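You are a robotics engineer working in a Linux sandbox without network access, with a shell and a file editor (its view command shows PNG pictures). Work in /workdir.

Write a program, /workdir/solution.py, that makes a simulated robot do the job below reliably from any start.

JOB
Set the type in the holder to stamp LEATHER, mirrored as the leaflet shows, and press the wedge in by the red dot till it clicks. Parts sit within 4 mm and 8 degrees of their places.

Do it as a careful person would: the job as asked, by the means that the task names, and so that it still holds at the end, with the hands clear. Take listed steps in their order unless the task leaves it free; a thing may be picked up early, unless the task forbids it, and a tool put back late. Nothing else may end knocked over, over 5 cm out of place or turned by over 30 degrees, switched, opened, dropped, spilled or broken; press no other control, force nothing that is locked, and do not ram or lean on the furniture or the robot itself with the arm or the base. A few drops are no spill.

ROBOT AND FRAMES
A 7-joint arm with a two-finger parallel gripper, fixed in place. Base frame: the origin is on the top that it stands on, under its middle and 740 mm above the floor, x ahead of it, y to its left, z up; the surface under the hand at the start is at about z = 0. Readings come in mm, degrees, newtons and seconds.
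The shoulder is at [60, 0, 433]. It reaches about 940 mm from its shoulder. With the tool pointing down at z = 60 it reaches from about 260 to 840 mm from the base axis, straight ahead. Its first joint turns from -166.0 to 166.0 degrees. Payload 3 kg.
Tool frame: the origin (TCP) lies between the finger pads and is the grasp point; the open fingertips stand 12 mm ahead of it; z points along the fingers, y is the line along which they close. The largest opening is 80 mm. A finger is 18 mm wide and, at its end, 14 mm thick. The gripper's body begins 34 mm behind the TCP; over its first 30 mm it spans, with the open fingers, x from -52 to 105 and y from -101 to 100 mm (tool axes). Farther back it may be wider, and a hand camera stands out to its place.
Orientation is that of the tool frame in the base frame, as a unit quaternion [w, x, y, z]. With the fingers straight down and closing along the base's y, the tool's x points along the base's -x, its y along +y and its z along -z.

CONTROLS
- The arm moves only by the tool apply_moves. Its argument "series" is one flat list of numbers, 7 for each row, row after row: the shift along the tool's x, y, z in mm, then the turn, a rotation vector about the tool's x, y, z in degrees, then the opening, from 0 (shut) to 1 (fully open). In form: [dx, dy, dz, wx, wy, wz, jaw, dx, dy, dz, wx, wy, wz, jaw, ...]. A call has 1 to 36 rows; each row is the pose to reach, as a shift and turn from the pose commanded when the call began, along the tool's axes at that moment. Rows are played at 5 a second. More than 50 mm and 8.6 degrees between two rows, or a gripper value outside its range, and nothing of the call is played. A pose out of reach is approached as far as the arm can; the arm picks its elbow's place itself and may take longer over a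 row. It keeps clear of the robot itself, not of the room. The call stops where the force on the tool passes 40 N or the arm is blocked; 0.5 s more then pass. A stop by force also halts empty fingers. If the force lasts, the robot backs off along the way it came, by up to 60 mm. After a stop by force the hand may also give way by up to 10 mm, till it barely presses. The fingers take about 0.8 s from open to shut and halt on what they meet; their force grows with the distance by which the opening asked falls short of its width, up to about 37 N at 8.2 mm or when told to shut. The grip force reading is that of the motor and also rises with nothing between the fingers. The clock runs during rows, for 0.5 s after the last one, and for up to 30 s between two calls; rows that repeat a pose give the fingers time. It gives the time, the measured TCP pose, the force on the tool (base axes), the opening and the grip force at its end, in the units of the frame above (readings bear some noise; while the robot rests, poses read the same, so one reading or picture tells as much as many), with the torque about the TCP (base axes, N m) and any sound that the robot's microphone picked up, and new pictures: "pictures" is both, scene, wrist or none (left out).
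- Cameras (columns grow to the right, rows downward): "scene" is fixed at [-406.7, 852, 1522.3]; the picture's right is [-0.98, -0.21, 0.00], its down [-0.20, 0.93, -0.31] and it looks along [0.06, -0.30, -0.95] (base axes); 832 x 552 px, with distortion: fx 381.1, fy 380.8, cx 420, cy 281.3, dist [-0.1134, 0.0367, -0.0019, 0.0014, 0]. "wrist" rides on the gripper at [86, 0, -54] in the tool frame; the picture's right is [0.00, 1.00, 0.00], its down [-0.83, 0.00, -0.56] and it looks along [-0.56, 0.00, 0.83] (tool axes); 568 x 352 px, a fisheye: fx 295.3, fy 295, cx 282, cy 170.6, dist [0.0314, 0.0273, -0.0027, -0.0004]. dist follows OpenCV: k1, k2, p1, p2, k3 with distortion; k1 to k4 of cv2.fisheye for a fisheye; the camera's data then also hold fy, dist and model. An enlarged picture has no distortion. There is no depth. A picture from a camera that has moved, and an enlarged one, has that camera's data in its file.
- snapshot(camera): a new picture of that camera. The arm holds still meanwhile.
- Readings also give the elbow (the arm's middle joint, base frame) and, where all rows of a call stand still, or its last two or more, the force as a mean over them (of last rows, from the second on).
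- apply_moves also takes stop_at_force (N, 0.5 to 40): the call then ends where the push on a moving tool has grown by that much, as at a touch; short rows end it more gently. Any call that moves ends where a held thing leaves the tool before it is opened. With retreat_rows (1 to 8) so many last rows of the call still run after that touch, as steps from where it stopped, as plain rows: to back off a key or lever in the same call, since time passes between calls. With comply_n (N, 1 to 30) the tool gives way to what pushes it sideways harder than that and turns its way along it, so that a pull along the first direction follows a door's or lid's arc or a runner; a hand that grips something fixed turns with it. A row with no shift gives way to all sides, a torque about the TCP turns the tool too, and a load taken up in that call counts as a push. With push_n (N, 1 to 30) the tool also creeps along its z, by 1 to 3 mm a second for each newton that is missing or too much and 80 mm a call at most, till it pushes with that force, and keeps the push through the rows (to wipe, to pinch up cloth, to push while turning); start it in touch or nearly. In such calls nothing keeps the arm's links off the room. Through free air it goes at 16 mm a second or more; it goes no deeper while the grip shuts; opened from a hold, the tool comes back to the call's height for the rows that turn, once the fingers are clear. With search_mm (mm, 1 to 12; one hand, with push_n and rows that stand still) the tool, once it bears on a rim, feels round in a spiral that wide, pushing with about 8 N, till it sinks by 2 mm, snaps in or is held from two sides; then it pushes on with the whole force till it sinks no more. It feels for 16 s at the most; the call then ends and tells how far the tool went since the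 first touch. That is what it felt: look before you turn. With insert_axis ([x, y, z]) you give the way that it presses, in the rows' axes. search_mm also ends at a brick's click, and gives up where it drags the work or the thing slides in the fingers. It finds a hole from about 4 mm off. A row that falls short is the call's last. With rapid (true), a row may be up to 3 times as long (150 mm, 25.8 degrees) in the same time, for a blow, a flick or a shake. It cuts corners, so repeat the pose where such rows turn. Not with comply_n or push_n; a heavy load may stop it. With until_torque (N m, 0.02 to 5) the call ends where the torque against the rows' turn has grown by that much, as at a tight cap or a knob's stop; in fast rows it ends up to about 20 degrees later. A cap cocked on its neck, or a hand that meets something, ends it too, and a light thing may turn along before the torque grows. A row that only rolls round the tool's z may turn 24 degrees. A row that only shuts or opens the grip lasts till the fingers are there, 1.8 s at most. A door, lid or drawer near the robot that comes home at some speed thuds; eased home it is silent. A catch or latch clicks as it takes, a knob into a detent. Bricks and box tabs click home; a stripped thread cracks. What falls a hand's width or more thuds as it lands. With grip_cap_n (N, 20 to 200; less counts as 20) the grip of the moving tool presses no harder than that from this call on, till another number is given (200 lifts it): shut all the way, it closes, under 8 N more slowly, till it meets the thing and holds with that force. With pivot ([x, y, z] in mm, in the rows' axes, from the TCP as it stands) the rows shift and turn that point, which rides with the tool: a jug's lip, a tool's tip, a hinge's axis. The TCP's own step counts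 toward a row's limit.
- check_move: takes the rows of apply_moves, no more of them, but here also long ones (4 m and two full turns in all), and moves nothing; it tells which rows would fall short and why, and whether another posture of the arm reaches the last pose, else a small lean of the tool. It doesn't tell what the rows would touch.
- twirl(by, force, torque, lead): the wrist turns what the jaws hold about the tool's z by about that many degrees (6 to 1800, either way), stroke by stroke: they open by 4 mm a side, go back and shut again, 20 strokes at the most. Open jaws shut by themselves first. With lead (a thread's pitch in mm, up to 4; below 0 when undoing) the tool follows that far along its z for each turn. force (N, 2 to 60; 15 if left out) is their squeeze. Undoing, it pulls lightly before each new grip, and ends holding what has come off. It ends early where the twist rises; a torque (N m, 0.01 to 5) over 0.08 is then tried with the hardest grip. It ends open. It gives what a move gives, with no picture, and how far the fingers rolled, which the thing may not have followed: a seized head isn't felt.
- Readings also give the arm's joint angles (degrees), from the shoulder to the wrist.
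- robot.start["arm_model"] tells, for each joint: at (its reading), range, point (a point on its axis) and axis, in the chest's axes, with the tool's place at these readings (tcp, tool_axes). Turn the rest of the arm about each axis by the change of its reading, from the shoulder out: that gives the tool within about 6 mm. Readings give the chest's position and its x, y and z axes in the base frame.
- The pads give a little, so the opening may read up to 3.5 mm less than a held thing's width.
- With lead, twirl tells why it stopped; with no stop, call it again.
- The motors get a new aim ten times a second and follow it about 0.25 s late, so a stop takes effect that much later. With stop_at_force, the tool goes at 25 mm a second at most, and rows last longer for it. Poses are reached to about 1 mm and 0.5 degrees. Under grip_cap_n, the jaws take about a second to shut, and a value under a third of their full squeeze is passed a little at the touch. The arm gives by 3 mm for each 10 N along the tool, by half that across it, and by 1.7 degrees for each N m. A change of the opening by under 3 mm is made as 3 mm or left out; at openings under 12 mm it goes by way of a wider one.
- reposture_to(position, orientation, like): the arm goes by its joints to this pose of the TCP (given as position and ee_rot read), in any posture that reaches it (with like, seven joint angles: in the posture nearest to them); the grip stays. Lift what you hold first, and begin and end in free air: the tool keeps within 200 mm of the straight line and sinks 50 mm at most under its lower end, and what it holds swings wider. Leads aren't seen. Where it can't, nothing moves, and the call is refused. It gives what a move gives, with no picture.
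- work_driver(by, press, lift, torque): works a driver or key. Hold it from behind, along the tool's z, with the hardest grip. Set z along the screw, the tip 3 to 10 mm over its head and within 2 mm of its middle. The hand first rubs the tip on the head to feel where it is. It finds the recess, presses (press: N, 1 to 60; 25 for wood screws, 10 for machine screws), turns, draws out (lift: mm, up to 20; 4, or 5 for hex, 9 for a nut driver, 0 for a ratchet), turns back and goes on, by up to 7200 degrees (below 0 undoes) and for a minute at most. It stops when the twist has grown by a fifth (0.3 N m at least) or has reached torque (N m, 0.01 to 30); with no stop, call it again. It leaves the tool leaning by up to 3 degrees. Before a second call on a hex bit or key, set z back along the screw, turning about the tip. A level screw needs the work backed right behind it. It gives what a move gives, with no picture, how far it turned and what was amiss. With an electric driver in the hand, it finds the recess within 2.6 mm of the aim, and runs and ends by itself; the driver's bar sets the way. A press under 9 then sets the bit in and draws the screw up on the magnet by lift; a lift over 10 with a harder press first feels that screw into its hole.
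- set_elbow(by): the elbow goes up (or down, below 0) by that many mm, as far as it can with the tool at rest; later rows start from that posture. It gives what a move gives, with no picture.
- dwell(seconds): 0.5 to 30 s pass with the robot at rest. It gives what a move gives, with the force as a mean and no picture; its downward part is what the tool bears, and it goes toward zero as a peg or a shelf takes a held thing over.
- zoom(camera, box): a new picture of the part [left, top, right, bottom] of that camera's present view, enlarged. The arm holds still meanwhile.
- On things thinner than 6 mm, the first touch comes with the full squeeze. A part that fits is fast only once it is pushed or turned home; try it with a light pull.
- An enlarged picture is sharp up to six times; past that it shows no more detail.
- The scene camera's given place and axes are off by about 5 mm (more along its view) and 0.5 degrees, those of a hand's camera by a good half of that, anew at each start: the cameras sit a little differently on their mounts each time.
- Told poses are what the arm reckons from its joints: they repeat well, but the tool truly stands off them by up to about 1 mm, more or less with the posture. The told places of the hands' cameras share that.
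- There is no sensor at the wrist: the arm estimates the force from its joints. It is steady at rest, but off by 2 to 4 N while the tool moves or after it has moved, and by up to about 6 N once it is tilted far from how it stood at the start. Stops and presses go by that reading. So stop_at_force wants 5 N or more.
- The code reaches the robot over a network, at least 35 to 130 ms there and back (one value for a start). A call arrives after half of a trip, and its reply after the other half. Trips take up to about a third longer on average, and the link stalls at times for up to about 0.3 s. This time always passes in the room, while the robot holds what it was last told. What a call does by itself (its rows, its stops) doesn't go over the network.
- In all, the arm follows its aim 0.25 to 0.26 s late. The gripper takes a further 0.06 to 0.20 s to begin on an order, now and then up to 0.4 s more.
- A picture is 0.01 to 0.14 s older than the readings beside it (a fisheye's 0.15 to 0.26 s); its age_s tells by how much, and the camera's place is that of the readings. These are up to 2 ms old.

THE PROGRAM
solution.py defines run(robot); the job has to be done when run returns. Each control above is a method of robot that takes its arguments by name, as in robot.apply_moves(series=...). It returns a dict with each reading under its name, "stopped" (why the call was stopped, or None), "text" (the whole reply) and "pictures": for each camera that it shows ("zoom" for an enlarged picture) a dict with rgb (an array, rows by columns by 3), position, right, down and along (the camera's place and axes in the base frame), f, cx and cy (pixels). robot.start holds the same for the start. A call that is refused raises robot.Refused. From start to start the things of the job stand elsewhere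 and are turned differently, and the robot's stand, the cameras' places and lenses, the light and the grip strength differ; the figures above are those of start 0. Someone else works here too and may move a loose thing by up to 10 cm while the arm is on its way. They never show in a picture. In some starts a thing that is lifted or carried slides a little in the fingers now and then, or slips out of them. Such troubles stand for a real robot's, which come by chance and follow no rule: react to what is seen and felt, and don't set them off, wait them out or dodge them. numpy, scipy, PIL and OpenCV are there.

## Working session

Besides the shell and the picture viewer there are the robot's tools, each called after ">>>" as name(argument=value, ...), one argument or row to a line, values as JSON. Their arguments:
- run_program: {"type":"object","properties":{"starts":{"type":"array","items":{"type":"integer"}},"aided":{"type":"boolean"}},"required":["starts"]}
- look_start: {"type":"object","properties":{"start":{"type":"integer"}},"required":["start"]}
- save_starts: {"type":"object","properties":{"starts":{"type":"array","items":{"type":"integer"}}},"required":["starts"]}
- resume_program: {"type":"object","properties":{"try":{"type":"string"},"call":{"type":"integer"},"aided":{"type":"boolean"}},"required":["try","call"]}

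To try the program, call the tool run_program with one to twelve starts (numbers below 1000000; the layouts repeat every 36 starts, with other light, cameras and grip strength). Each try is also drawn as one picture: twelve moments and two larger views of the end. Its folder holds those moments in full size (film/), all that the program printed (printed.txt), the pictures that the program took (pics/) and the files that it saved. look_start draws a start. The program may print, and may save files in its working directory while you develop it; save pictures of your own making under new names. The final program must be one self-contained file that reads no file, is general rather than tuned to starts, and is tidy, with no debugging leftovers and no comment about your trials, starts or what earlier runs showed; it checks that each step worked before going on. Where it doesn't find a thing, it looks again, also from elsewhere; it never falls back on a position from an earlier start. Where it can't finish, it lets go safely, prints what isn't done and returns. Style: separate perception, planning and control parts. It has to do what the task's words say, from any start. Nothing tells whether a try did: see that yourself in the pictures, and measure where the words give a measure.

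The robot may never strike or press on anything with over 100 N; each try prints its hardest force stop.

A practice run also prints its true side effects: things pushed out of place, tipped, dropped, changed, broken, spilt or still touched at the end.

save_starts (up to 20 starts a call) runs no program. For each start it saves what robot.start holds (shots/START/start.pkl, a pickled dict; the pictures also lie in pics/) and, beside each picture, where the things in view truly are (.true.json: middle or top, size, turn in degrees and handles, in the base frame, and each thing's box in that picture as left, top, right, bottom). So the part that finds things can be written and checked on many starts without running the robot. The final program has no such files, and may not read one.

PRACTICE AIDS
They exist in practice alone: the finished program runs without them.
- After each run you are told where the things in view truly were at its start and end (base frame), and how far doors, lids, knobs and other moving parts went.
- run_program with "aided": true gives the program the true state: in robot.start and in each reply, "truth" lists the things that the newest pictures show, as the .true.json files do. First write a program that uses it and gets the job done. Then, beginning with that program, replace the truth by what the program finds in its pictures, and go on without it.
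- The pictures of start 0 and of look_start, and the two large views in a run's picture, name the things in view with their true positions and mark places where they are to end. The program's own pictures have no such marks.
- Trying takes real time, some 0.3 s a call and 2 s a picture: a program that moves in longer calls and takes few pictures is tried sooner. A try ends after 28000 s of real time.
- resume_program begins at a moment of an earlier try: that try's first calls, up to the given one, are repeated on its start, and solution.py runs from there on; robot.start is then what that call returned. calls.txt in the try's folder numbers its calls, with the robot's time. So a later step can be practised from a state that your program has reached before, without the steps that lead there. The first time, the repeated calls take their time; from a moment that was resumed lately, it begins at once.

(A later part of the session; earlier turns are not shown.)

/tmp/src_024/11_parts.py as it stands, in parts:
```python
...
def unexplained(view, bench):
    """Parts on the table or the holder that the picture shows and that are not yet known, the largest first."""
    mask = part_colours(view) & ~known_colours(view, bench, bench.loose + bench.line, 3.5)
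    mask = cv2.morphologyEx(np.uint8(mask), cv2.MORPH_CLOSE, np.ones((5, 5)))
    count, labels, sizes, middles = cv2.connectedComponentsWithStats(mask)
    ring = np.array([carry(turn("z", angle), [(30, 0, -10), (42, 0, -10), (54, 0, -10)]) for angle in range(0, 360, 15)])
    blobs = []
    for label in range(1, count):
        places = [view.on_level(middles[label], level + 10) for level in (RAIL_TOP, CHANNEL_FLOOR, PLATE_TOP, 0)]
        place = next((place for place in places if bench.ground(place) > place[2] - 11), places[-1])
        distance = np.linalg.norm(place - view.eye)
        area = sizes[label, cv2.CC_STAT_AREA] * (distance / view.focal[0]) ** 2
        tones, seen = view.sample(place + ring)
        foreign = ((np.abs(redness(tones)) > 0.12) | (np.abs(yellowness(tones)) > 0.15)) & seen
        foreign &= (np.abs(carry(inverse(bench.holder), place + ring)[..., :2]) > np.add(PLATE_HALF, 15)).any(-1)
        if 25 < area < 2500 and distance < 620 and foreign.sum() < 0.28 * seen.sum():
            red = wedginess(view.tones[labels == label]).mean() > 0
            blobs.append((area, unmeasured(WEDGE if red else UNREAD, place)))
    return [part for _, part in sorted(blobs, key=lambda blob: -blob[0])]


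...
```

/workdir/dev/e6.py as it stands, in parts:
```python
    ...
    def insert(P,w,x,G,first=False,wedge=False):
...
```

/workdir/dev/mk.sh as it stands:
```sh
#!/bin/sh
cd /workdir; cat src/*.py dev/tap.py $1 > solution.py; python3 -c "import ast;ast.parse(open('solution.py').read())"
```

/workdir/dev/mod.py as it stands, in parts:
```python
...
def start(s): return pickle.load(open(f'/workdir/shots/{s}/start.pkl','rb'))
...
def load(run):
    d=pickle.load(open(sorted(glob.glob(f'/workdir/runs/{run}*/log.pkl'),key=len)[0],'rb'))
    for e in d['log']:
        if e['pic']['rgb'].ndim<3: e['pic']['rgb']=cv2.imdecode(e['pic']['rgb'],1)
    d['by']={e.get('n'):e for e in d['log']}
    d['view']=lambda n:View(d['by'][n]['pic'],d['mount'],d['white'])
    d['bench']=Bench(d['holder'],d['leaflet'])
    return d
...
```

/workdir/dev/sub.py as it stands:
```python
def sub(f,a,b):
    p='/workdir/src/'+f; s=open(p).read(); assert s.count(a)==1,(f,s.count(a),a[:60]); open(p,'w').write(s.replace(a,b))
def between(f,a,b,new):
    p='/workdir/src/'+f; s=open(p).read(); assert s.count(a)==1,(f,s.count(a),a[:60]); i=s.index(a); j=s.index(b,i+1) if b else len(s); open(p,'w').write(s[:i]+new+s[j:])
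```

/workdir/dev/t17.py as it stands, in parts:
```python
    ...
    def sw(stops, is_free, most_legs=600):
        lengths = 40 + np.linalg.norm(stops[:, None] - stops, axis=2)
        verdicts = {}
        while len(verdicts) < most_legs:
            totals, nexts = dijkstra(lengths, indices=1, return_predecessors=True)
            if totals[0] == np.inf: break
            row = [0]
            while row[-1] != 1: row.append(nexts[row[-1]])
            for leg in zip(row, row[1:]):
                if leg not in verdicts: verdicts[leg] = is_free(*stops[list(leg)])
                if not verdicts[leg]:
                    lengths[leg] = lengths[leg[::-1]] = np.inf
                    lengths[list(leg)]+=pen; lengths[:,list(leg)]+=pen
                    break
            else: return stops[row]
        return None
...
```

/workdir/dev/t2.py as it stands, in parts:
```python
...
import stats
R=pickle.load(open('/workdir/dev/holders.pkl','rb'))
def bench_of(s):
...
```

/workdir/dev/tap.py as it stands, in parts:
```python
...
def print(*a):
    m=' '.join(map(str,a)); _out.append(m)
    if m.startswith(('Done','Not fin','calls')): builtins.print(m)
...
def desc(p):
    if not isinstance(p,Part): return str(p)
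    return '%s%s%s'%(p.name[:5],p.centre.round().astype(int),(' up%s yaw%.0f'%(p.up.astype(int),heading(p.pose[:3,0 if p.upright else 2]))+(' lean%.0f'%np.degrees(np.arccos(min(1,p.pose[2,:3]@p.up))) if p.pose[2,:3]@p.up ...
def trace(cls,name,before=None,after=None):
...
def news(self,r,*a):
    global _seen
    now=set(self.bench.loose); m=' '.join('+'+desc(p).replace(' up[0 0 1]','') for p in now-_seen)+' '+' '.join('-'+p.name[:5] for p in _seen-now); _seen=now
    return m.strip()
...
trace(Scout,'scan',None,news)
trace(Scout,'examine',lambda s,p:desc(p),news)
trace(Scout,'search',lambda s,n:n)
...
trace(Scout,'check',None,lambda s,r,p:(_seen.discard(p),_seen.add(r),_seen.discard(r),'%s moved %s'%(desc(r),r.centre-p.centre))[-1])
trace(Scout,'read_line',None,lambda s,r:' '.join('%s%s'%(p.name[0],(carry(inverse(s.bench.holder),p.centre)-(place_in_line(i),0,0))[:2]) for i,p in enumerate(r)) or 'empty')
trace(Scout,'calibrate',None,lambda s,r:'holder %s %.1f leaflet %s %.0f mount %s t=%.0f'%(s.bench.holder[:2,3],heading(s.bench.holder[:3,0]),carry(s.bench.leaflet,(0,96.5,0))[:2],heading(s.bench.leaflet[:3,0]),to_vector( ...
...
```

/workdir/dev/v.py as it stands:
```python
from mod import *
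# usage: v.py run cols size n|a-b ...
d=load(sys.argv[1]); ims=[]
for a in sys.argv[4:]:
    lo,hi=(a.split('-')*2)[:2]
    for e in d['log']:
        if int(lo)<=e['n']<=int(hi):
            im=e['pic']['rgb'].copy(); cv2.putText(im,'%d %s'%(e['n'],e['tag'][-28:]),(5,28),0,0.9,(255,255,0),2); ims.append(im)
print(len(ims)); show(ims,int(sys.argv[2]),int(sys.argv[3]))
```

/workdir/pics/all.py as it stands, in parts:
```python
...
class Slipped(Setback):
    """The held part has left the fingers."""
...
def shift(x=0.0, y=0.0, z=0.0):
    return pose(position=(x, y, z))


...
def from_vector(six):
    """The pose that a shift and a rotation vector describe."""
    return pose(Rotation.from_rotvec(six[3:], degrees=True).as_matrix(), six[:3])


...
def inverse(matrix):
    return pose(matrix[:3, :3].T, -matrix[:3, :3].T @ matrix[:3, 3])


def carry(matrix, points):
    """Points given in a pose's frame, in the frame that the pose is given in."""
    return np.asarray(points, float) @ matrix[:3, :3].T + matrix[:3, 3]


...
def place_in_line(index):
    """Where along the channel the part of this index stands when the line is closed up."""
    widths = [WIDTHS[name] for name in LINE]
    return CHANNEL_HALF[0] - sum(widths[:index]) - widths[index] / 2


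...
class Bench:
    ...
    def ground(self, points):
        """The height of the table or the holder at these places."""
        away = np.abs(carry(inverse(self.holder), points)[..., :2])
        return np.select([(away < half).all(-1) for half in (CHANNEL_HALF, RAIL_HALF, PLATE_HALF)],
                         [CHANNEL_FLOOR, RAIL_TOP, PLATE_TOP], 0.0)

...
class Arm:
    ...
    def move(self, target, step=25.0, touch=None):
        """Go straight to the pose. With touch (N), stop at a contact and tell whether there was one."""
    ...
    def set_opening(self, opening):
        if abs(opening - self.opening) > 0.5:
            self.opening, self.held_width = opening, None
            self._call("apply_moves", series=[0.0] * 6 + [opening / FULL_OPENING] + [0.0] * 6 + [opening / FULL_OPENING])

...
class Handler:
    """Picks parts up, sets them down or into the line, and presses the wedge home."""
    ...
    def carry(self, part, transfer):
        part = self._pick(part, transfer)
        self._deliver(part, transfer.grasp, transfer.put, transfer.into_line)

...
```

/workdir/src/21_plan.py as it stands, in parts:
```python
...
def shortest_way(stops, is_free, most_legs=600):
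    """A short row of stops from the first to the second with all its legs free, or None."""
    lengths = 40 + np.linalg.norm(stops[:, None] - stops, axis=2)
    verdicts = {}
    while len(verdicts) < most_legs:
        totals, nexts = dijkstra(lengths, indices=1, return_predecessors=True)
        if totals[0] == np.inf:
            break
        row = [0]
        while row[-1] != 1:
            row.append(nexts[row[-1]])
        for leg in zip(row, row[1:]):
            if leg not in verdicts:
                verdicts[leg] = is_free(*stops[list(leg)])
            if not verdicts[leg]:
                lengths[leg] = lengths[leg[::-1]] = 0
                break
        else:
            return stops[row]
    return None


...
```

```bash
cd /workdir; cat > /tmp/e5.py <<'EOF'
import sys; sys.path.insert(0,'/workdir/dev')
from sub import *
L='21_plan.py'
sub(L,'''    """A short row of stops from the first to the second with all its legs free, or None."""''','''    """A short row of stops from the first to the second with all its legs free, or None.

    Legs are tested only when a row needs them; stops with blocked legs are used less and less.
    """''')
sub(L,'''                lengths[leg] = lengths[leg[::-1]] = 0
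''','''                lengths[leg] = lengths[leg[::-1]] = np.inf
                lengths[list(leg)] += 15
                lengths[:, list(leg)] += 15
''')
EOF
python3 /tmp/e5.py
cat > dev/drop.py <<'EOF'

# ---- practice only: let parts fall over the holder to exercise the recovery
_ins=Handler._insert; _drops={}
def _insert(self,load,put):
    if not _drops.get('job') is JOB: _drops.clear(); _drops.update(job=JOB,rng=np.random.default_rng(int(abs(TAP.start['position'][0]*10+TAP.start['pictures']['wrist']['rgb'].sum()))),n=0,seen={})
    rng=_drops['rng']; i=len(self.bench.line)
    if _drops['n']<DROPS and _drops['seen'].get(i,0)<1 and rng.random()<0.75:
        _drops['n']+=1; _drops['seen'][i]=1
        off=np.array([rng.uniform(-22,22),rng.normal(0,11),rng.uniform(0,15)]); rot=np.array([rng.normal(0,4),rng.normal(0,8),rng.normal(0,14)])
        try: self.arm.move(shift(*self.bench.holder[:3,:3]@off)@self.arm.commanded@from_vector(np.r_[0,0,0,rot]))
        except OutOfReach: pass
        self.arm.set_opening(30)
        print('DROP',load.name,off,rot)
        raise Slipped('dropped for practice')
    return _ins(self,load,put)
Handler._insert=_insert
DROPS=6
EOF
python3 - <<'EOF'
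s=open('/workdir/dev/tap.py').read()
s=s.replace("""    return '%s%s%s'%(p.name[:5],""","""    return '%s%s%s'%(p.name[:5]+'~'*p.doubtful,""")
s=s.replace("""trace(Scout,'read_line',None,lambda s,r:' '.join('%s%s'%(p.name[0],(carry(inverse(s.bench.holder),p.centre)-(place_in_line(i),0,0))[:2]) for i,p in enumerate(r)) or 'empty')""","""trace(Scout,'read_line',None,lambda s,r:'%s of %d'%(sorted(r),len(s.bench.line)))
trace(Handler,'unload',lambda s:'')""")
s=s.replace("""trace(Scout,'examine',lambda s,p:desc(p),news)""","""def truth_near(p):
    ts=[t for t in TAP.log[-1]['truth'] if 'centre' in t]
    if not ts: return ''
    t=min(ts,key=lambda t:np.linalg.norm(np.array(t['centre'])-p.centre))
    return ' TRUE '+str({k:v for k,v in t.items() if k not in('box','handles')})
trace(Scout,'examine',lambda s,p:desc(p),lambda s,r,p:news(s,r)+truth_near(p))""")
open('/workdir/dev/tap.py','w').write(s)
EOF
dev/mk.sh dev/drop.py
```

```text
(no output)
```

>>> run_program(
  starts=[39,61,4,5],
  aided=true,
)

```text
start 39: the program crashed; ended at 407 s after 255 calls; force stops 0; side effects: none; picture: runs/025_start39/film.png
truly, at the start (base frame, mm): letter l type middle [184.0, 418.0, 12.0], turned -44.0 degrees; letter e type middle [337.0, 284.0, 12.0], turned 73.0 degrees; letter a type middle [611.0, 299.0, 12.0], turned -70.0 degrees; letter t type middle [386.0, 330.0, 12.0], turned 135.0 degrees; letter h type middle [815.0, 134.0, 12.0], turned 154.0 degrees; letter e type middle [507.0, 135.0, 12.0], turned -160.0 degrees; letter r type middle [229.0, 326.0, 12.0], turned -15.0 degrees; locking wedge middle [791.0, 315.0, 8.0], turned 143.0 degrees; letter f type middle [225.0, 225.0, 12.0], turned -3.0 degrees; stamp leaflet middle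 [606.0, 505.0, 133.0], turned 11.0 degrees
truly, at the end (base frame, mm): letter e type middle [515.0, 245.0, 36.0], turned 0.0 degrees; letter a type middle [211.0, 384.0, 8.0], turned 51.0 degrees; letter t type middle [386.0, 330.0, 12.0], turned 135.0 degrees; letter h type middle [815.0, 134.0, 12.0], turned 154.0 degrees; letter e type middle [507.0, 135.0, 12.0], turned -160.0 degrees; letter r type middle [229.0, 326.0, 12.0], turned -15.0 degrees; locking wedge middle [791.0, 315.0, 8.0], turned 143.0 degrees; letter f type middle [225.0, 225.0, 12.0], turned -3.0 degrees; stamp leaflet middle [606.0, 505.0, 133.0], turned 11.0 degrees; letter p type middle [655.0, 295.0, 12.0], turned 5.0 degrees
calls 255 pics 77 t 406.7 cpu 52 setbacks 3 slips 1 refusals 0
Traceback (most recent call last):
  File "solution.py", line 2108, in run
    try: _run(TAP)
         ~~~~^^^^^
  File "solution.py", line 2025, in run
    job.run()
    ~~~~~~~^^
  File "solution.py", line 1904, in run
    if not self._step():
           ~~~~~~~~~~^^
  File "solution.py", line 1930, in _step
    self._fetch(wanted, index)
    ~~~~~~~~~~~^^^^^^^^^^^^^^^
  File "solution.py", line 1970, in _fetch
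    return self._carry(part, transfer)
           ~~~~~~~~~~~^^^^^^^^^^^^^^^^
  File "solution.py", line 1988, in _carry
    self.handler.carry(part, transfer)
    ~~~~~~~~~~~~~~~~~~^^^^^^^^^^^^^^^^
  File "solution.py", line 2066, in w
    r=old(self,*a,**k)
  File "solution.py", line 1755, in carry
    part = self._pick(part, transfer)
  File "solution.py", line 1776, in _pick
    part = self.scout.check(part)
  File "solution.py", line 2066, in w
    r=old(self,*a,**k)
  File "solution.py", line 1703, in check
    self.scan()
    ~~~~~~~~~^^
  File "solution.py", line 2066, in w
    r=old(self,*a,**k)
  File "solution.py", line 1638, in scan
    rough = next(filter(seen, unexplained(view, bench)), None)
                              ~~~~~~~~~~~^^^^^^^^^^^^^
  File "solution.py", line 564, in unexplained
    place = next(place for place in places if bench.ground(place) > place[2] - 11)
StopIteration

start 61: the program crashed; ended at 229 s after 162 calls; force stops 0; side effects: none; picture: runs/025_start61/film.png
truly, at the start (base frame, mm): letter l type middle [448.0, 171.0, 12.0], turned 37.0 degrees; letter e type middle [284.0, 77.0, 12.0], turned -20.0 degrees; letter a type middle [212.0, -386.0, 12.0], turned 10.0 degrees; letter t type middle [331.0, -3.0, 12.0], turned 11.0 degrees; letter h type middle [167.0, -436.0, 12.0], turned -78.0 degrees; letter e type middle [140.0, -174.0, 12.0], turned -153.0 degrees; letter r type middle [191.0, 282.0, 12.0], turned 22.0 degrees; locking wedge middle [229.0, -456.0, 8.0], turned 23.0 degrees; letter k type middle [225.0, -325.0, 12.0], turned -96.0 degrees; letter p type middle [295.0, -255.0, 12.0], turned -85.0 degrees; stamp leaflet middle [514.0, -129.0, 133.0], turned -92.0 degrees
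truly, at the end (base frame, mm): letter l type middle [321.0, -361.0, 6.0], turned 18.0 degrees; letter e type middle [284.0, 77.0, 12.0], turned -20.0 degrees; letter a type middle [212.0, -386.0, 12.0], turned 10.0 degrees; letter t type middle [331.0, -3.0, 12.0], turned 11.0 degrees; letter h type middle [167.0, -436.0, 12.0], turned -78.0 degrees; letter e type middle [140.0, -174.0, 12.0], turned -153.0 degrees; letter r type middle [191.0, 282.0, 12.0], turned 22.0 degrees; locking wedge middle [229.0, -456.0, 8.0], turned 23.0 degrees; letter k type middle [225.0, -325.0, 12.0], turned -96.0 degrees; letter p type middle [295.0, -255.0, 12.0], turned -85.0 degrees; stamp leaflet middle [514.0, -129.0, 133.0], turned -92.0 degrees
calls 162 pics 52 t 229.1 cpu 22 setbacks 3 slips 2 refusals 1
Traceback (most recent call last):
  File "solution.py", line 2108, in run
    try: _run(TAP)
         ~~~~^^^^^
  File "solution.py", line 2025, in run
    job.run()
    ~~~~~~~^^
  File "solution.py", line 1904, in run
    if not self._step():
           ~~~~~~~~~~^^
  File "solution.py", line 1930, in _step
    self._fetch(wanted, index)
    ~~~~~~~~~~~^^^^^^^^^^^^^^^
  File "solution.py", line 1970, in _fetch
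    return self._carry(part, transfer)
           ~~~~~~~~~~~^^^^^^^^^^^^^^^^
  File "solution.py", line 1988, in _carry
    self.handler.carry(part, transfer)
    ~~~~~~~~~~~~~~~~~~^^^^^^^^^^^^^^^^
  File "solution.py", line 2066, in w
    r=old(self,*a,**k)
  File "solution.py", line 1755, in carry
    part = self._pick(part, transfer)
  File "solution.py", line 1776, in _pick
    part = self.scout.check(part)
  File "solution.py", line 2066, in w
    r=old(self,*a,**k)
  File "solution.py", line 1703, in check
    self.scan()
    ~~~~~~~~~^^
  File "solution.py", line 2066, in w
    r=old(self,*a,**k)
  File "solution.py", line 1638, in scan
    rough = next(filter(seen, unexplained(view, bench)), None)
                              ~~~~~~~~~~~^^^^^^^^^^^^^
  File "solution.py", line 564, in unexplained
    place = next(place for place in places if bench.ground(place) > place[2] - 11)
StopIteration

start 4: the program crashed; ended at 239 s after 172 calls; force stops 0; side effects: none; picture: runs/025_start4/film.png
truly, at the start (base frame, mm): letter l type middle [283.0, 300.0, 12.0], turned 38.0 degrees; letter e type middle [322.0, 391.0, 12.0], turned 160.0 degrees; letter a type middle [617.0, 280.0, 12.0], turned -87.0 degrees; letter t type middle [456.0, 355.0, 12.0], turned 171.0 degrees; letter h type middle [740.0, 37.0, 12.0], turned -162.0 degrees; letter e type middle [558.0, 46.0, 12.0], turned 8.0 degrees; letter r type middle [163.0, 344.0, 12.0], turned -20.0 degrees; locking wedge middle [691.0, 135.0, 8.0], turned 105.0 degrees; letter p type middle [655.0, 295.0, 12.0], turned 5.0 degrees; stamp leaflet middle [587.0, 527.0, 133.0], turned -11.0 degrees; letter k type middle [725.0, 225.0, 12.0], turned -6.0 degrees; letter f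 type middle [225.0, 225.0, 12.0], turned -3.0 degrees
truly, at the end (base frame, mm): letter l type middle [528.0, 245.0, 36.0], turned 0.0 degrees; letter e type middle [230.0, 355.0, 12.0], turned 157.0 degrees; letter a type middle [518.0, 109.0, 9.0], turned -90.0 degrees; letter t type middle [456.0, 355.0, 12.0], turned 171.0 degrees; letter h type middle [740.0, 37.0, 12.0], turned -162.0 degrees; letter e type middle [515.0, 245.0, 36.0], turned 0.0 degrees; letter r type middle [163.0, 344.0, 12.0], turned -20.0 degrees; locking wedge middle [691.0, 135.0, 8.0], turned 105.0 degrees; letter f type middle [225.0, 225.0, 12.0], turned -3.0 degrees; stamp leaflet middle [587.0, 527.0, 133.0], turned -11.0 degrees
calls 172 pics 61 t 239.2 cpu 22 setbacks 3 slips 0 refusals 0
Traceback (most recent call last):
  File "solution.py", line 2108, in run
    try: _run(TAP)
         ~~~~^^^^^
  File "solution.py", line 2025, in run
    job.run()
    ~~~~~~~^^
  File "solution.py", line 1904, in run
    if not self._step():
           ~~~~~~~~~~^^
  File "solution.py", line 1930, in _step
    self._fetch(wanted, index)
    ~~~~~~~~~~~^^^^^^^^^^^^^^^
  File "solution.py", line 1970, in _fetch
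    return self._carry(part, transfer)
           ~~~~~~~~~~~^^^^^^^^^^^^^^^^
  File "solution.py", line 1988, in _carry
    self.handler.carry(part, transfer)
    ~~~~~~~~~~~~~~~~~~^^^^^^^^^^^^^^^^
  File "solution.py", line 2066, in w
    r=old(self,*a,**k)
  File "solution.py", line 1755, in carry
    part = self._pick(part, transfer)
  File "solution.py", line 1776, in _pick
    part = self.scout.check(part)
  File "solution.py", line 2066, in w
    r=old(self,*a,**k)
  File "solution.py", line 1703, in check
    self.scan()
    ~~~~~~~~~^^
  File "solution.py", line 2066, in w
    r=old(self,*a,**k)
  File "solution.py", line 1638, in scan
    rough = next(filter(seen, unexplained(view, bench)), None)
                              ~~~~~~~~~~~^^^^^^^^^^^^^
  File "solution.py", line 564, in unexplained
    place = next(place for place in places if bench.ground(place) > place[2] - 11)
StopIteration

start 5: the program crashed; ended at 138 s after 101 calls; force stops 0; side effects: none; picture: runs/025_start5/film.png
truly, at the start (base frame, mm): letter l type middle [166.0, 383.0, 12.0], turned 22.0 degrees; letter e type middle [282.0, 301.0, 12.0], turned 151.0 degrees; letter a type middle [833.0, 257.0, 12.0], turned -25.0 degrees; letter t type middle [270.0, 130.0, 12.0], turned 153.0 degrees; letter h type middle [720.0, 316.0, 12.0], turned 152.0 degrees; letter e type middle [640.0, 157.0, 12.0], turned 5.0 degrees; letter r type middle [232.0, 275.0, 12.0], turned -140.0 degrees; locking wedge middle [763.0, 332.0, 8.0], turned 84.0 degrees; stamp leaflet middle [440.0, 472.0, 133.0], turned -3.0 degrees; letter p type middle [655.0, 295.0, 12.0], turned 5.0 degrees; letter f type middle [225.0, 225.0, 12.0], turned -3.0 degrees; letter k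 type middle [725.0, 225.0, 12.0], turned -6.0 degrees
truly, at the end (base frame, mm): letter l type middle [506.0, 155.0, 9.0], turned -30.0 degrees; letter e type middle [282.0, 301.0, 12.0], turned 151.0 degrees; letter a type middle [833.0, 257.0, 12.0], turned -25.0 degrees; letter h type middle [720.0, 316.0, 12.0], turned 152.0 degrees; letter e type middle [640.0, 157.0, 12.0], turned 5.0 degrees; locking wedge middle [763.0, 332.0, 8.0], turned 84.0 degrees; letter p type middle [655.0, 295.0, 12.0], turned 5.0 degrees; letter k type middle [725.0, 225.0, 12.0], turned -6.0 degrees; letter f type middle [225.0, 225.0, 12.0], turned -3.0 degrees; stamp leaflet middle [440.0, 472.0, 133.0], turned -3.0 degrees
calls 101 pics 40 t 138.1 cpu 19 setbacks 1 slips 0 refusals 0
Traceback (most recent call last):
  File "solution.py", line 2108, in run
    try: _run(TAP)
         ~~~~^^^^^
  File "solution.py", line 2025, in run
    job.run()
    ~~~~~~~^^
  File "solution.py", line 1904, in run
    if not self._step():
           ~~~~~~~~~~^^
  File "solution.py", line 1930, in _step
    self._fetch(wanted, index)
    ~~~~~~~~~~~^^^^^^^^^^^^^^^
  File "solution.py", line 1970, in _fetch
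    return self._carry(part, transfer)
           ~~~~~~~~~~~^^^^^^^^^^^^^^^^
  File "solution.py", line 1988, in _carry
    self.handler.carry(part, transfer)
    ~~~~~~~~~~~~~~~~~~^^^^^^^^^^^^^^^^
  File "solution.py", line 2066, in w
    r=old(self,*a,**k)
  File "solution.py", line 1755, in carry
    part = self._pick(part, transfer)
  File "solution.py", line 1776, in _pick
    part = self.scout.check(part)
  File "solution.py", line 2066, in w
    r=old(self,*a,**k)
  File "solution.py", line 1703, in check
    self.scan()
    ~~~~~~~~~^^
  File "solution.py", line 2066, in w
    r=old(self,*a,**k)
  File "solution.py", line 1638, in scan
    rough = next(filter(seen, unexplained(view, bench)), None)
                              ~~~~~~~~~~~^^^^^^^^^^^^^
  File "solution.py", line 564, in unexplained
    place = next(place for place in places if bench.ground(place) > place[2] - 11)
StopIteration
```

```bash
cd /workdir; python3 - <<'EOF'
import sys; sys.path.insert(0,'/workdir/dev')
from sub import *
sub('11_parts.py','''        place = next(place for place in places if bench.ground(place) > place[2] - 11)''','''        place = next((place for place in places if bench.ground(place) > place[2] - 11), places[-1])''')
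EOF
cat > dev/tr.sh <<'EOF'
#!/bin/sh
# short trace
for r in "$@"; do echo "== $r"; grep -v "REFUSED\|_insert \[.*\[\]$\|^    check -> \|^    channel\|^    seen .* \[" /workdir/runs/$r/trace.txt | sed 's/stopped in row [0-9]*: the force on the tool cha[a-z]*/touch/; s/ up\[0 0 1\]//g; s/  */ /g' | cut -c1-${W:-210}; done
EOF
chmod +x dev/tr.sh; dev/tr.sh 025_start39 025_start61 025_start4 025_start5 | grep -v "look_over\|calibrate"
```

```text
== 025_start39
 scan -> +E[507 134 12] yaw-161 +L[184 418 12] yaw-45 +E[337 284 12] yaw73 +T[386 330 12] yaw135 +R[229 326 11] yaw-15 +F[225 225 12] yaw-3
 scan -> +P[655 295 12] yaw6 +A[611 300 12] yaw-70 +K[725 225 12] yaw-6
 scan -> +wedge[790 313 10]? +H[814 134 12] yaw153
#43 t=57 carry L[184 418 12] yaw-45 LINE tilt -0->-0 cost 1.9 to [524.3 244.9 46.5]
DROP L [20.9 12.4 8.3] [-0.6 12.3 21.9]
Trying again: dropped for practice.
 scan -> +unrea[608 185 10]?
 read_line -> [] of 0
 scan -> +unrea[609 185 10]? -unrea
#66 t=88 examine unrea[609 185 10]?
 scan -> +unrea[608 184 10]? -unrea
 examine -> +L[610 186 6] up[-1 0 0] yaw46 -unrea TRUE {'name': 'letter l type', 'centre': [611.0, 186.0, 6.0], 'size': [12.0, 18.0, 23.0], 'yaw': -52.0, 'tilt': 90, 'foot_top_z': [0.0, 13.0]}
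#80 t=117 carry L[610 186 6] up[-1 0 0] yaw46 table tilt 49->-35 cost 5.2 to [651.1 135.2 20.4]
 #94 t=147 _set_down [ 177.5 -109.1 19.6] F [0.6 0.5 1.8] w 17.3 touch []
#96 t=150 carry L[640 139 12] yaw160 lean6 LINE tilt 6->-0 cost 2.8 to [524.3 244.9 46.5]
 scan -> +L[640 139 12] yaw160 lean6
#117 t=180 carry E[337 284 12] yaw73 LINE tilt -0->-0 cost 1.6 to [511.8 244.9 46.5]
#138 t=208 carry A[611 300 12] yaw-70 LINE tilt -0->-0 cost 1.7 to [498.3 244.9 46.5]
DROP A [-12.8 -8. 1.5] [ 1.3 -1.3 -19.3]
Trying again: dropped for practice.
 scan -> +unrea[407 314 10]?
 read_line -> [0, 1] of 2
#158 t=235 examine unrea[407 314 10]?
 scan -> +unrea[407 315 10]? -unrea
 examine -> +unrea~[407 316 8] up[1 0 0] yaw168 -unrea TRUE {'name': 'letter a type', 'centre': [407.0, 316.0, 8.0], 'size': [16.0, 18.0, 23.0], 'yaw': 168.0, 'tilt': 90, 'foot_top_z': [0.0, 17.0]}
#182 t=284 carry unrea~[407 316 8] up[1 0 0] yaw168 table tilt -0->-0 cost 7.6 to [309.7 395.4 15.1]
 #196 t=312 _set_down [-165.5 150.3 15.3] F [1. 0.3 0.1] w 27.2 touch []
#198 t=316 examine unrea[310 395 8]?
 scan -> +unrea[310 395 10]?
 examine -> +A[310 396 8] up[1 0 0] yaw-152 -unrea TRUE {'name': 'letter a type', 'centre': [310.0, 395.0, 8.0], 'size': [16.0, 18.0, 23.0], 'yaw': -147.0, 'tilt': 90, 'foot_top_z': [0.0, 17.0]}
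#211 t=335 carry A[310 396 8] up[1 0 0] yaw-152 table tilt -28->55 cost 7.9 to [302.2 401.7 22. ]
 #224 t=364 _set_down [-172.1 156.7 22.2] F [ 2.6 1.2 -1.6] w 17.5 touch []
#227 t=368 carry A[309 396 12] yaw140 lean7 table tilt -0->-0 cost 7.8 to [189.7 410.7 16.1]
 scan -> +A[309 396 12] yaw140 lean7
 #238 t=384 _swing [-277.1 166. 81.9] F [0.4 1.2 0.1] w 0.0 the held thing left the tool; the commanded []
Trying again: the part slipped out of the fingers.
 scan -> +unrea[211 383 10]?
#242 t=387 examine unrea[211 383 10]?
 scan -> +unrea[210 384 10]? -unrea
 examine -> +A[210 385 8] up[1 0 0] yaw-85 -unrea TRUE {'name': 'letter a type', 'centre': [211.0, 384.0, 8.0], 'size': [16.0, 18.0, 23.0], 'yaw': 51.0, 'tilt': 90, 'foot_top_z': [0.0, 17.0]}
#250 t=396 carry A[210 385 8] up[1 0 0] yaw-85 table tilt -35->55 cost 7.0 to [301.8 402. 20. ]
calls 255 pics 77 t 406.7 cpu 52 setbacks 3 slips 1 refusals 0
== 025_start61
 scan -> +E[283 77 12] yaw-20 +L[447 172 12] yaw37 +R[190 283 12] yaw22 +T[330 -4 12] yaw11 +F[224 175 12] yaw-93 +unrea[ 142 -175 10]?
 scan -> +P[ 295 -255 11] yaw-85 +H[ 167 -436 12] yaw-78 +A[ 212 -386 12] yaw10 +wedge[ 227 -455 10]? +E[ 139 -174 12] yaw-153 -unrea
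 scan -> +K[ 224 -325 12] yaw-96
#47 t=67 carry L[447 172 12] yaw37 table tilt -0->-0 cost 11.2 to [408.9 180.4 16.1]
 #60 t=90 _set_down [-255.3 164.9 16.5] F [1.6 0.8 1.9] w 12.0 touch []
#62 t=93 carry L[409 180 11] yaw60 LINE tilt -0->-0 cost 7.1 to [ 247.6 -125. 49.5]
 scan -> +L[409 180 11] yaw60
 #72 t=106 _pick [-253.4 162.2 73.6] F [-1.5 -1.3 1.7] w 0.0 stopped in row 4: the held thing left the to []
Trying again: the part slipped out of the fingers.
 scan -> +L[406 182 12] yaw47
#77 t=110 carry L[406 182 12] yaw47 table tilt -0->-0 cost 11.0 to [393.9 180.4 16.1]
 #89 t=130 _set_down [-255.4 150.6 16.4] F [-1. -1.1 0.3] w 12.0 touch []
#91 t=134 carry L[394 180 11] yaw40 LINE tilt -0->-0 cost 7.1 to [ 247.6 -125. 49.5]
 scan -> +L[394 180 11] yaw40
 #100 t=146 _pick [-254.5 147.5 88. ] F [-1.1 -0.6 -2.1] w 0.0 stopped in row 5: the held thing left the to []
Trying again: the part slipped out of the fingers.
 scan -> +L[392 183 12] yaw40
#104 t=149 carry L[392 183 12] yaw40 LINE tilt -0->-0 cost 7.1 to [ 247.6 -125. 49.5]
DROP L [-0.8 15. 5.1] [ -0.4 -3.3 -10.8]
Trying again: dropped for practice.
 scan -> +unrea[ 347 -150 10]?
 read_line -> [] of 0
#128 t=179 examine unrea[ 347 -150 10]?
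 scan -> +unrea[ 346 -150 10]? -unrea
 examine -> +unrea[ 349 -151 6] up[1 0 0] yaw-1 -unrea TRUE {'name': 'letter l type', 'centre': [350.0, -150.0, 6.0], 'size': [12.0, 18.0, 23.0], 'yaw': 27.0, 'tilt': 90, 'foot_top_z': [0.0, 13.0]}
#136 t=190 carry unrea[ 349 -151 6] up[1 0 0] yaw-1 table tilt -0->-0 cost 12.2 to [ 320. -359.8 14.2]
 #148 t=211 _set_down [285.3 75.4 15.1] F [-1.9 0.6 0.1] w 17.1 touch []
#150 t=214 examine unrea[ 320 -360 6]?
 scan -> +unrea[ 319 -358 10]?
 examine -> +unrea[ 320 -361 6] up[1 0 0] yaw-69 -unrea TRUE {'name': 'letter l type', 'centre': [321.0, -361.0, 6.0], 'size': [12.0, 18.0, 23.0], 'yaw': 18.0, 'tilt': 90, 'foot_top_z': [0.0, 13.0]}
#158 t=222 carry unrea[ 320 -361 6] up[1 0 0] yaw-69 table tilt -28->55 cost 7.4 to [402.7 187.7 22. ]
calls 162 pics 52 t 229.1 cpu 22 setbacks 3 slips 2 refusals 1
== 025_start4
 scan -> +F[225 225 12] yaw-3 +R[163 345 12] yaw-20 +L[284 301 12] yaw38 +E[560 44 12] yaw8 +E[324 392 12] yaw160
 scan -> +K[727 224 12] yaw-6 +unrea[604 276 10]? +unrea[634 286 10]? +P[657 294 11] yaw5 +H[741 35 12] yaw17 +T[457 355 12] yaw171
 scan -> +A[618 281 12] yaw-88 +wedge[691 133 10]? -unrea -unrea
#45 t=57 carry L[284 301 12] yaw38 LINE tilt -0->-0 cost 1.3 to [524.7 244.4 46.5]
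DROP L [ 1.6 -12.9 0.3] [ 4.1 10.1 -12.4]
Trying again: dropped for practice.
 scan -> +L[451 181 12] yaw110
 read_line -> [] of 0
#65 t=83 carry L[451 181 12] yaw110 LINE tilt -0->-0 cost 2.1 to [524.7 244.4 46.5]
#86 t=114 carry E[324 392 12] yaw160 LINE tilt -0->-0 cost 2.3 to [512.2 244.5 46.5]
Trying again: the E was not gripped as planned.
#96 t=129 carry E[560 44 12] yaw8 LINE tilt -0->-0 cost 1.3 to [512.2 244.5 46.5]
 scan -> +unrea[321 392 12]?
#116 t=157 carry A[618 281 12] yaw-88 LINE tilt -0->-0 cost 2.0 to [498.7 244.6 46.5]
DROP A [-5.6 16. 6.8] [ -1.2 10. -26.6]
Trying again: dropped for practice.
 scan -> +E[230 356 12] yaw157 +unrea[599 358 10]? -unrea
 read_line -> [0, 1] of 2
 scan -> +unrea[599 359 10]? -unrea
#138 t=186 examine unrea[599 359 10]?
 scan -> +unrea[598 359 10]? -unrea
 examine -> +unrea[598 360 9] up[0 1 0] yaw49 -unrea TRUE {'name': 'letter a type', 'centre': [598.0, 361.0, 9.0], 'size': [16.0, 18.0, 23.0], 'yaw': -39.0, 'tilt': 90, 'foot_top_z': [0.0, 18.0]}
#146 t=195 carry unrea[598 360 9] up[0 1 0] yaw49 table tilt -0->-0 cost 11.5 to [519.1 109.5 20.5]
 #158 t=220 _set_down [ 45. -134.9 18.9] F [ 0. -0.2 -0.3] w 22.7 touch []
#160 t=223 examine unrea[519 109 9]?
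 scan -> +unrea[517 109 10]?
 examine -> +unrea[517 109 9] up[0 1 0] yaw-1 -unrea TRUE {'name': 'letter a type', 'centre': [518.0, 109.0, 9.0], 'size': [16.0, 18.0, 23.0], 'yaw': -90.0, 'tilt': 90, 'foot_top_z': [0.0, 18.0]}
#168 t=232 carry unrea[517 109 9] up[0 1 0] yaw-1 table tilt -35->55 cost 5.5 to [528.4 107.8 20. ]
calls 172 pics 61 t 239.2 cpu 22 setbacks 3 slips 0 refusals 0
== 025_start5
 scan -> +T[271 130 12] yaw153 +R[232 275 12] yaw-140 +E[282 301 12] yaw151 +F[226 225 12] yaw-3 +E[641 158 12] yaw6 +L[166 383 12] yaw22
 scan -> +wedge[762 330 10]? +H[720 317 12] yaw153 +P[655 295 12] yaw6 +K[725 225 12] yaw-6
 scan -> +A[833 257 12] yaw-25
#40 t=51 carry L[166 383 12] yaw22 LINE tilt -0->-0 cost 1.5 to [525. 245.5 46.5]
DROP L [18. -8.3 0.7] [ 1.5 16. 21.8]
Trying again: dropped for practice.
 scan -> +unrea[523 242 34]?
 read_line -> [] of 0
 scan -> +unrea[523 243 34]? -unrea
#63 t=77 examine unrea[523 243 34]?
 scan -> +unrea[524 243 34]? -unrea
 examine -> +L[523 244 33] up[0 1 0] yaw-175 -unrea TRUE {'name': 'letter l type', 'centre': [521.0, 243.0, 33.0], 'size': [12.0, 18.0, 23.0], 'yaw': -86.0, 'tilt': 90, 'foot_top_z': [24.0, 42.0]}
#71 t=86 carry L[523 244 33] up[0 1 0] yaw-175 table tilt -0->0 cost 11.7 to [505.4 155.4 21.7]
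 #83 t=107 _set_down [ 30.4 -90.1 21.9] F [ 0.7 -0. 0.5] w 22.4 touch []
#85 t=110 examine unrea[505 155 9]?
 scan -> +unrea[507 156 10]?
 examine -> +unrea[507 156 9] up[ 0 -1 0] yaw-120 -unrea TRUE {'name': 'letter l type', 'centre': [506.0, 155.0, 9.0], 'size': [12.0, 18.0, 23.0], 'yaw': -30.0, 'tilt': 90, 'foot_top_z': [0.0, 18.0]}
#96 t=127 carry unrea[507 156 9] up[ 0 -1 0] yaw-120 table tilt -28->55 cost 6.0 to [513.2 150.9 22. ]
calls 101 pics 40 t 138.1 cpu 19 setbacks 1 slips 0 refusals 0
```

```bash
cd /workdir; sed -n 86,97p runs/025_start4/calls.txt | cut -c1-330; grep -A3 "^#86" runs/025_start4/trace.txt; python3 dev/v.py 025_start39 6 300 158-182
```

```text
86 113.7 s zoom
87 114.9 s apply_moves
88 118.8 s reposture_to
89 119.9 s dwell
90 120.0 s snapshot
91 120.2 s zoom
92 121.2 s apply_moves
93 124.4 s apply_moves
94 125.8 s apply_moves
95 127.5 s apply_moves
96 128.7 s apply_moves
97 131.4 s reposture_to
#86 t=114 carry E[324 392  12] up[0 0 1] yaw160 LINE tilt -0->-0 cost 2.3 to [512.2 244.5  46.5]
    check -> E[321 392  12] up[0 0 1] yaw160 moved [-2.5 -0.9  0. ]
Trying again: the E was not gripped as planned.
#96 t=129 carry E[560  44  12] up[0 0 1] yaw8 LINE tilt -0->-0 cost 1.3 to [512.2 244.5  46.5]
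9
```

View /workdir/pics/m.png

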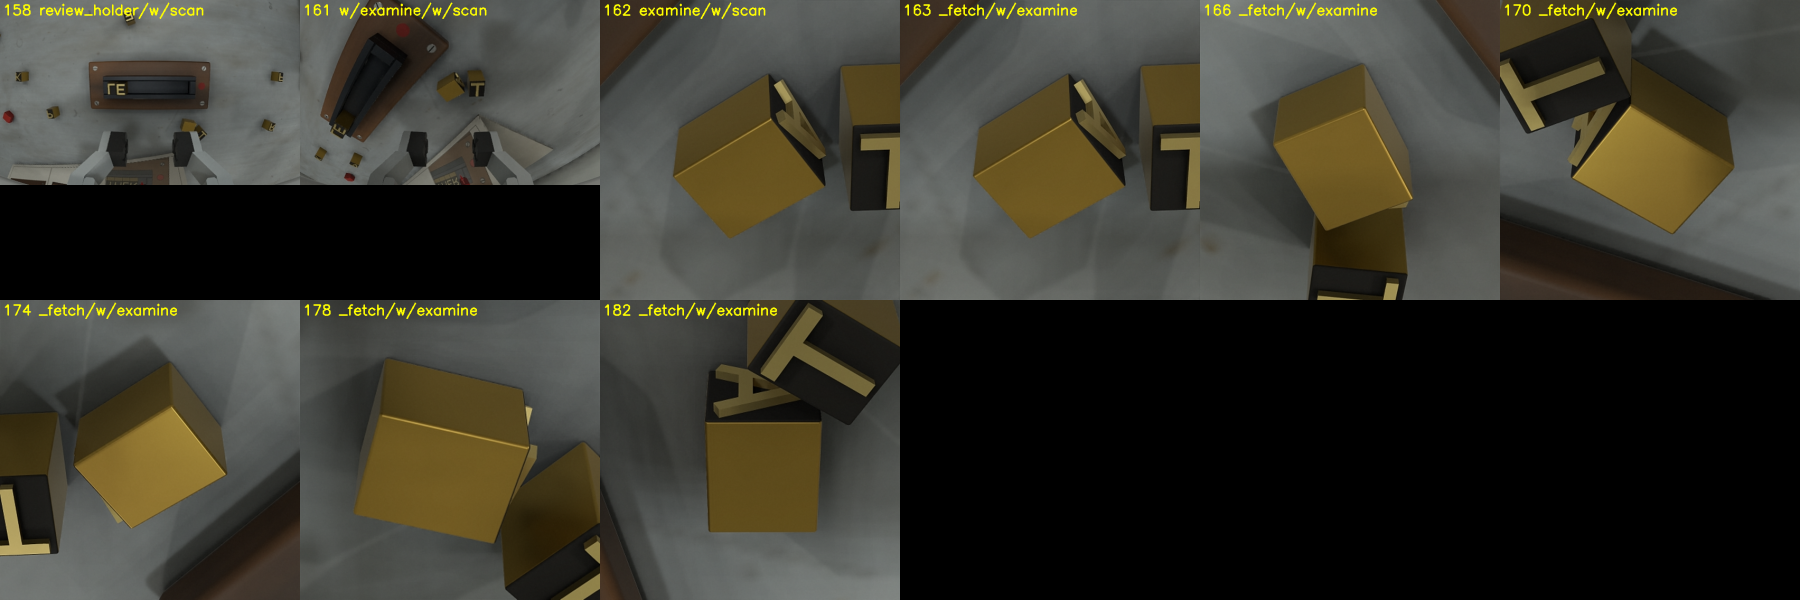

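```bash
cd /workdir; python3 - <<'EOF'
s=open('/workdir/dev/drop.py').read()
s=s.replace("off=np.array([rng.uniform(-22,22),rng.normal(0,11),rng.uniform(0,15)]);","off=np.array([rng.uniform(-25,20),rng.normal(0,10),rng.uniform(-21,0)]); off[2]=max(off[2],-8) if off[0]>-8 and i else off[2];")
open('/workdir/dev/drop.py','w').write(s)
EOF
dev/mk.sh dev/drop.py
```

```text
(no output)
```

>>> run_program(
  starts=[39,61,4,5],
  aided=true,
)

```text
start 39: the program ran to its end; ended at 1660 s after 1079 calls; force stops 0; side effects: none; picture: runs/026_start39/film.png
truly, at the start (base frame, mm): letter l type middle [184.0, 418.0, 12.0], turned -44.0 degrees; letter e type middle [337.0, 284.0, 12.0], turned 73.0 degrees; letter a type middle [611.0, 299.0, 12.0], turned -70.0 degrees; letter t type middle [386.0, 330.0, 12.0], turned 135.0 degrees; letter h type middle [815.0, 134.0, 12.0], turned 154.0 degrees; letter e type middle [507.0, 135.0, 12.0], turned -160.0 degrees; letter r type middle [229.0, 326.0, 12.0], turned -15.0 degrees; locking wedge middle [791.0, 315.0, 8.0], turned 143.0 degrees; letter f type middle [225.0, 225.0, 12.0], turned -3.0 degrees; stamp leaflet middle [606.0, 505.0, 133.0], turned 11.0 degrees
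truly, at the end (base frame, mm): letter e type middle [515.0, 245.0, 36.0], turned 0.0 degrees; letter a type middle [500.0, 245.0, 36.0], turned 0.0 degrees; letter t type middle [485.0, 245.0, 36.0], turned 0.0 degrees; letter h type middle [470.0, 245.0, 36.0], turned 0.0 degrees; letter e type middle [310.0, 395.0, 7.0], turned -90.0 degrees; letter r type middle [229.0, 326.0, 12.0], turned -15.0 degrees; locking wedge middle [791.0, 315.0, 8.0], turned 143.0 degrees; letter f type middle [225.0, 225.0, 12.0], turned -3.0 degrees; stamp leaflet middle [606.0, 505.0, 133.0], turned 11.0 degrees; letter p type middle [655.0, 295.0, 12.0], turned 5.0 degrees
Not finished: there were too many setbacks. Left to do: set the E, set the R, set the wedge, press the wedge home.
calls 1079 pics 296 t 1660.2 cpu 179 setbacks 8 slips 4 refusals 0

start 61: the program ran to its end; ended at 1521 s after 961 calls; force stops 1, the hardest at 40 N; side effects: none; picture: runs/026_start61/film.png
truly, at the start (base frame, mm): letter l type middle [448.0, 171.0, 12.0], turned 37.0 degrees; letter e type middle [284.0, 77.0, 12.0], turned -20.0 degrees; letter a type middle [212.0, -386.0, 12.0], turned 10.0 degrees; letter t type middle [331.0, -3.0, 12.0], turned 11.0 degrees; letter h type middle [167.0, -436.0, 12.0], turned -78.0 degrees; letter e type middle [140.0, -174.0, 12.0], turned -153.0 degrees; letter r type middle [191.0, 282.0, 12.0], turned 22.0 degrees; locking wedge middle [229.0, -456.0, 8.0], turned 23.0 degrees; letter k type middle [225.0, -325.0, 12.0], turned -96.0 degrees; letter p type middle [295.0, -255.0, 12.0], turned -85.0 degrees; stamp leaflet middle [514.0, -129.0, 133.0], turned -92.0 degrees
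truly, at the end (base frame, mm): letter l type middle [245.0, -128.0, 36.0], turned -90.0 degrees; letter e type middle [245.0, -115.0, 36.0], turned -90.0 degrees; letter a type middle [245.0, -100.0, 36.0], turned -90.0 degrees; letter t type middle [282.0, -366.0, 12.0], turned 102.0 degrees; letter e type middle [395.0, 180.0, 7.0], turned 169.0 degrees; letter r type middle [191.0, 282.0, 12.0], turned 22.0 degrees; locking wedge middle [229.0, -456.0, 8.0], turned 23.0 degrees; letter k type middle [225.0, -325.0, 12.0], turned -96.0 degrees; letter p type middle [295.0, -255.0, 12.0], turned -85.0 degrees; stamp leaflet middle [514.0, -129.0, 133.0], turned -92.0 degrees
Not finished: the arm keeps meeting things that it does not see. Left to do: set the T, set the H, set the E, set the R, set the wedge, press the wedge home.
calls 961 pics 346 t 1520.9 cpu 263 setbacks 22 slips 4 refusals 18

start 4: the program ran to its end; ended at 84 s after 66 calls; force stops 0; side effects: none; picture: runs/026_start4/film.png
truly, at the start (base frame, mm): letter l type middle [283.0, 300.0, 12.0], turned 38.0 degrees; letter e type middle [322.0, 391.0, 12.0], turned 160.0 degrees; letter a type middle [617.0, 280.0, 12.0], turned -87.0 degrees; letter t type middle [456.0, 355.0, 12.0], turned 171.0 degrees; letter h type middle [740.0, 37.0, 12.0], turned -162.0 degrees; letter e type middle [558.0, 46.0, 12.0], turned 8.0 degrees; letter r type middle [163.0, 344.0, 12.0], turned -20.0 degrees; locking wedge middle [691.0, 135.0, 8.0], turned 105.0 degrees; letter p type middle [655.0, 295.0, 12.0], turned 5.0 degrees; stamp leaflet middle [587.0, 527.0, 133.0], turned -11.0 degrees; letter k type middle [725.0, 225.0, 12.0], turned -6.0 degrees; letter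 f type middle [225.0, 225.0, 12.0], turned -3.0 degrees
truly, at the end (base frame, mm): letter l type middle [524.0, 232.0, 45.0], turned 14.0 degrees; letter e type middle [322.0, 391.0, 12.0], turned 160.0 degrees; letter a type middle [617.0, 280.0, 12.0], turned -87.0 degrees; letter t type middle [456.0, 355.0, 12.0], turned 171.0 degrees; letter h type middle [740.0, 37.0, 12.0], turned -162.0 degrees; letter e type middle [558.0, 46.0, 12.0], turned 8.0 degrees; letter r type middle [163.0, 344.0, 12.0], turned -20.0 degrees; locking wedge middle [691.0, 135.0, 8.0], turned 105.0 degrees; letter p type middle [655.0, 295.0, 12.0], turned 5.0 degrees; stamp leaflet middle [587.0, 527.0, 133.0], turned -11.0 degrees; letter f type middle [225.0, 225.0, 12.0], turned -3.0 degrees; letter k type middle [725.0, 225.0, 12.0], turned -6.0 degrees
Not finished: the L cannot be reached. Left to do: set the L, set the E, set the A, set the T, set the H, set the E, set the R, set the wedge, press the wedge home.
calls 66 pics 32 t 82.6 cpu 13 setbacks 1 slips 0 refusals 0

start 5: the program ran to its end; ended at 79 s after 63 calls; force stops 0; side effects: none; picture: runs/026_start5/film.png
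truly, at the start (base frame, mm): letter l type middle [166.0, 383.0, 12.0], turned 22.0 degrees; letter e type middle [282.0, 301.0, 12.0], turned 151.0 degrees; letter a type middle [833.0, 257.0, 12.0], turned -25.0 degrees; letter t type middle [270.0, 130.0, 12.0], turned 153.0 degrees; letter h type middle [720.0, 316.0, 12.0], turned 152.0 degrees; letter e type middle [640.0, 157.0, 12.0], turned 5.0 degrees; letter r type middle [232.0, 275.0, 12.0], turned -140.0 degrees; locking wedge middle [763.0, 332.0, 8.0], turned 84.0 degrees; stamp leaflet middle [440.0, 472.0, 133.0], turned -3.0 degrees; letter p type middle [655.0, 295.0, 12.0], turned 5.0 degrees; letter f type middle [225.0, 225.0, 12.0], turned -3.0 degrees; letter k type middle [725.0, 225.0, 12.0], turned -6.0 degrees
truly, at the end (base frame, mm): letter l type middle [538.0, 238.0, 45.0], turned -45.0 degrees; letter e type middle [282.0, 301.0, 12.0], turned 151.0 degrees; letter a type middle [833.0, 257.0, 12.0], turned -25.0 degrees; letter t type middle [270.0, 130.0, 12.0], turned 153.0 degrees; letter h type middle [720.0, 316.0, 12.0], turned 152.0 degrees; letter e type middle [640.0, 157.0, 12.0], turned 5.0 degrees; letter r type middle [232.0, 275.0, 12.0], turned -140.0 degrees; locking wedge middle [763.0, 332.0, 8.0], turned 84.0 degrees; stamp leaflet middle [440.0, 472.0, 133.0], turned -3.0 degrees; letter p type middle [655.0, 295.0, 12.0], turned 5.0 degrees; letter k type middle [725.0, 225.0, 12.0], turned -6.0 degrees; letter f type middle [225.0, 225.0, 12.0], turned -3.0 degrees
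Not finished: the L cannot be reached. Left to do: set the L, set the E, set the A, set the T, set the H, set the E, set the R, set the wedge, press the wedge home.
calls 63 pics 27 t 77.8 cpu 11 setbacks 1 slips 0 refusals 0
```

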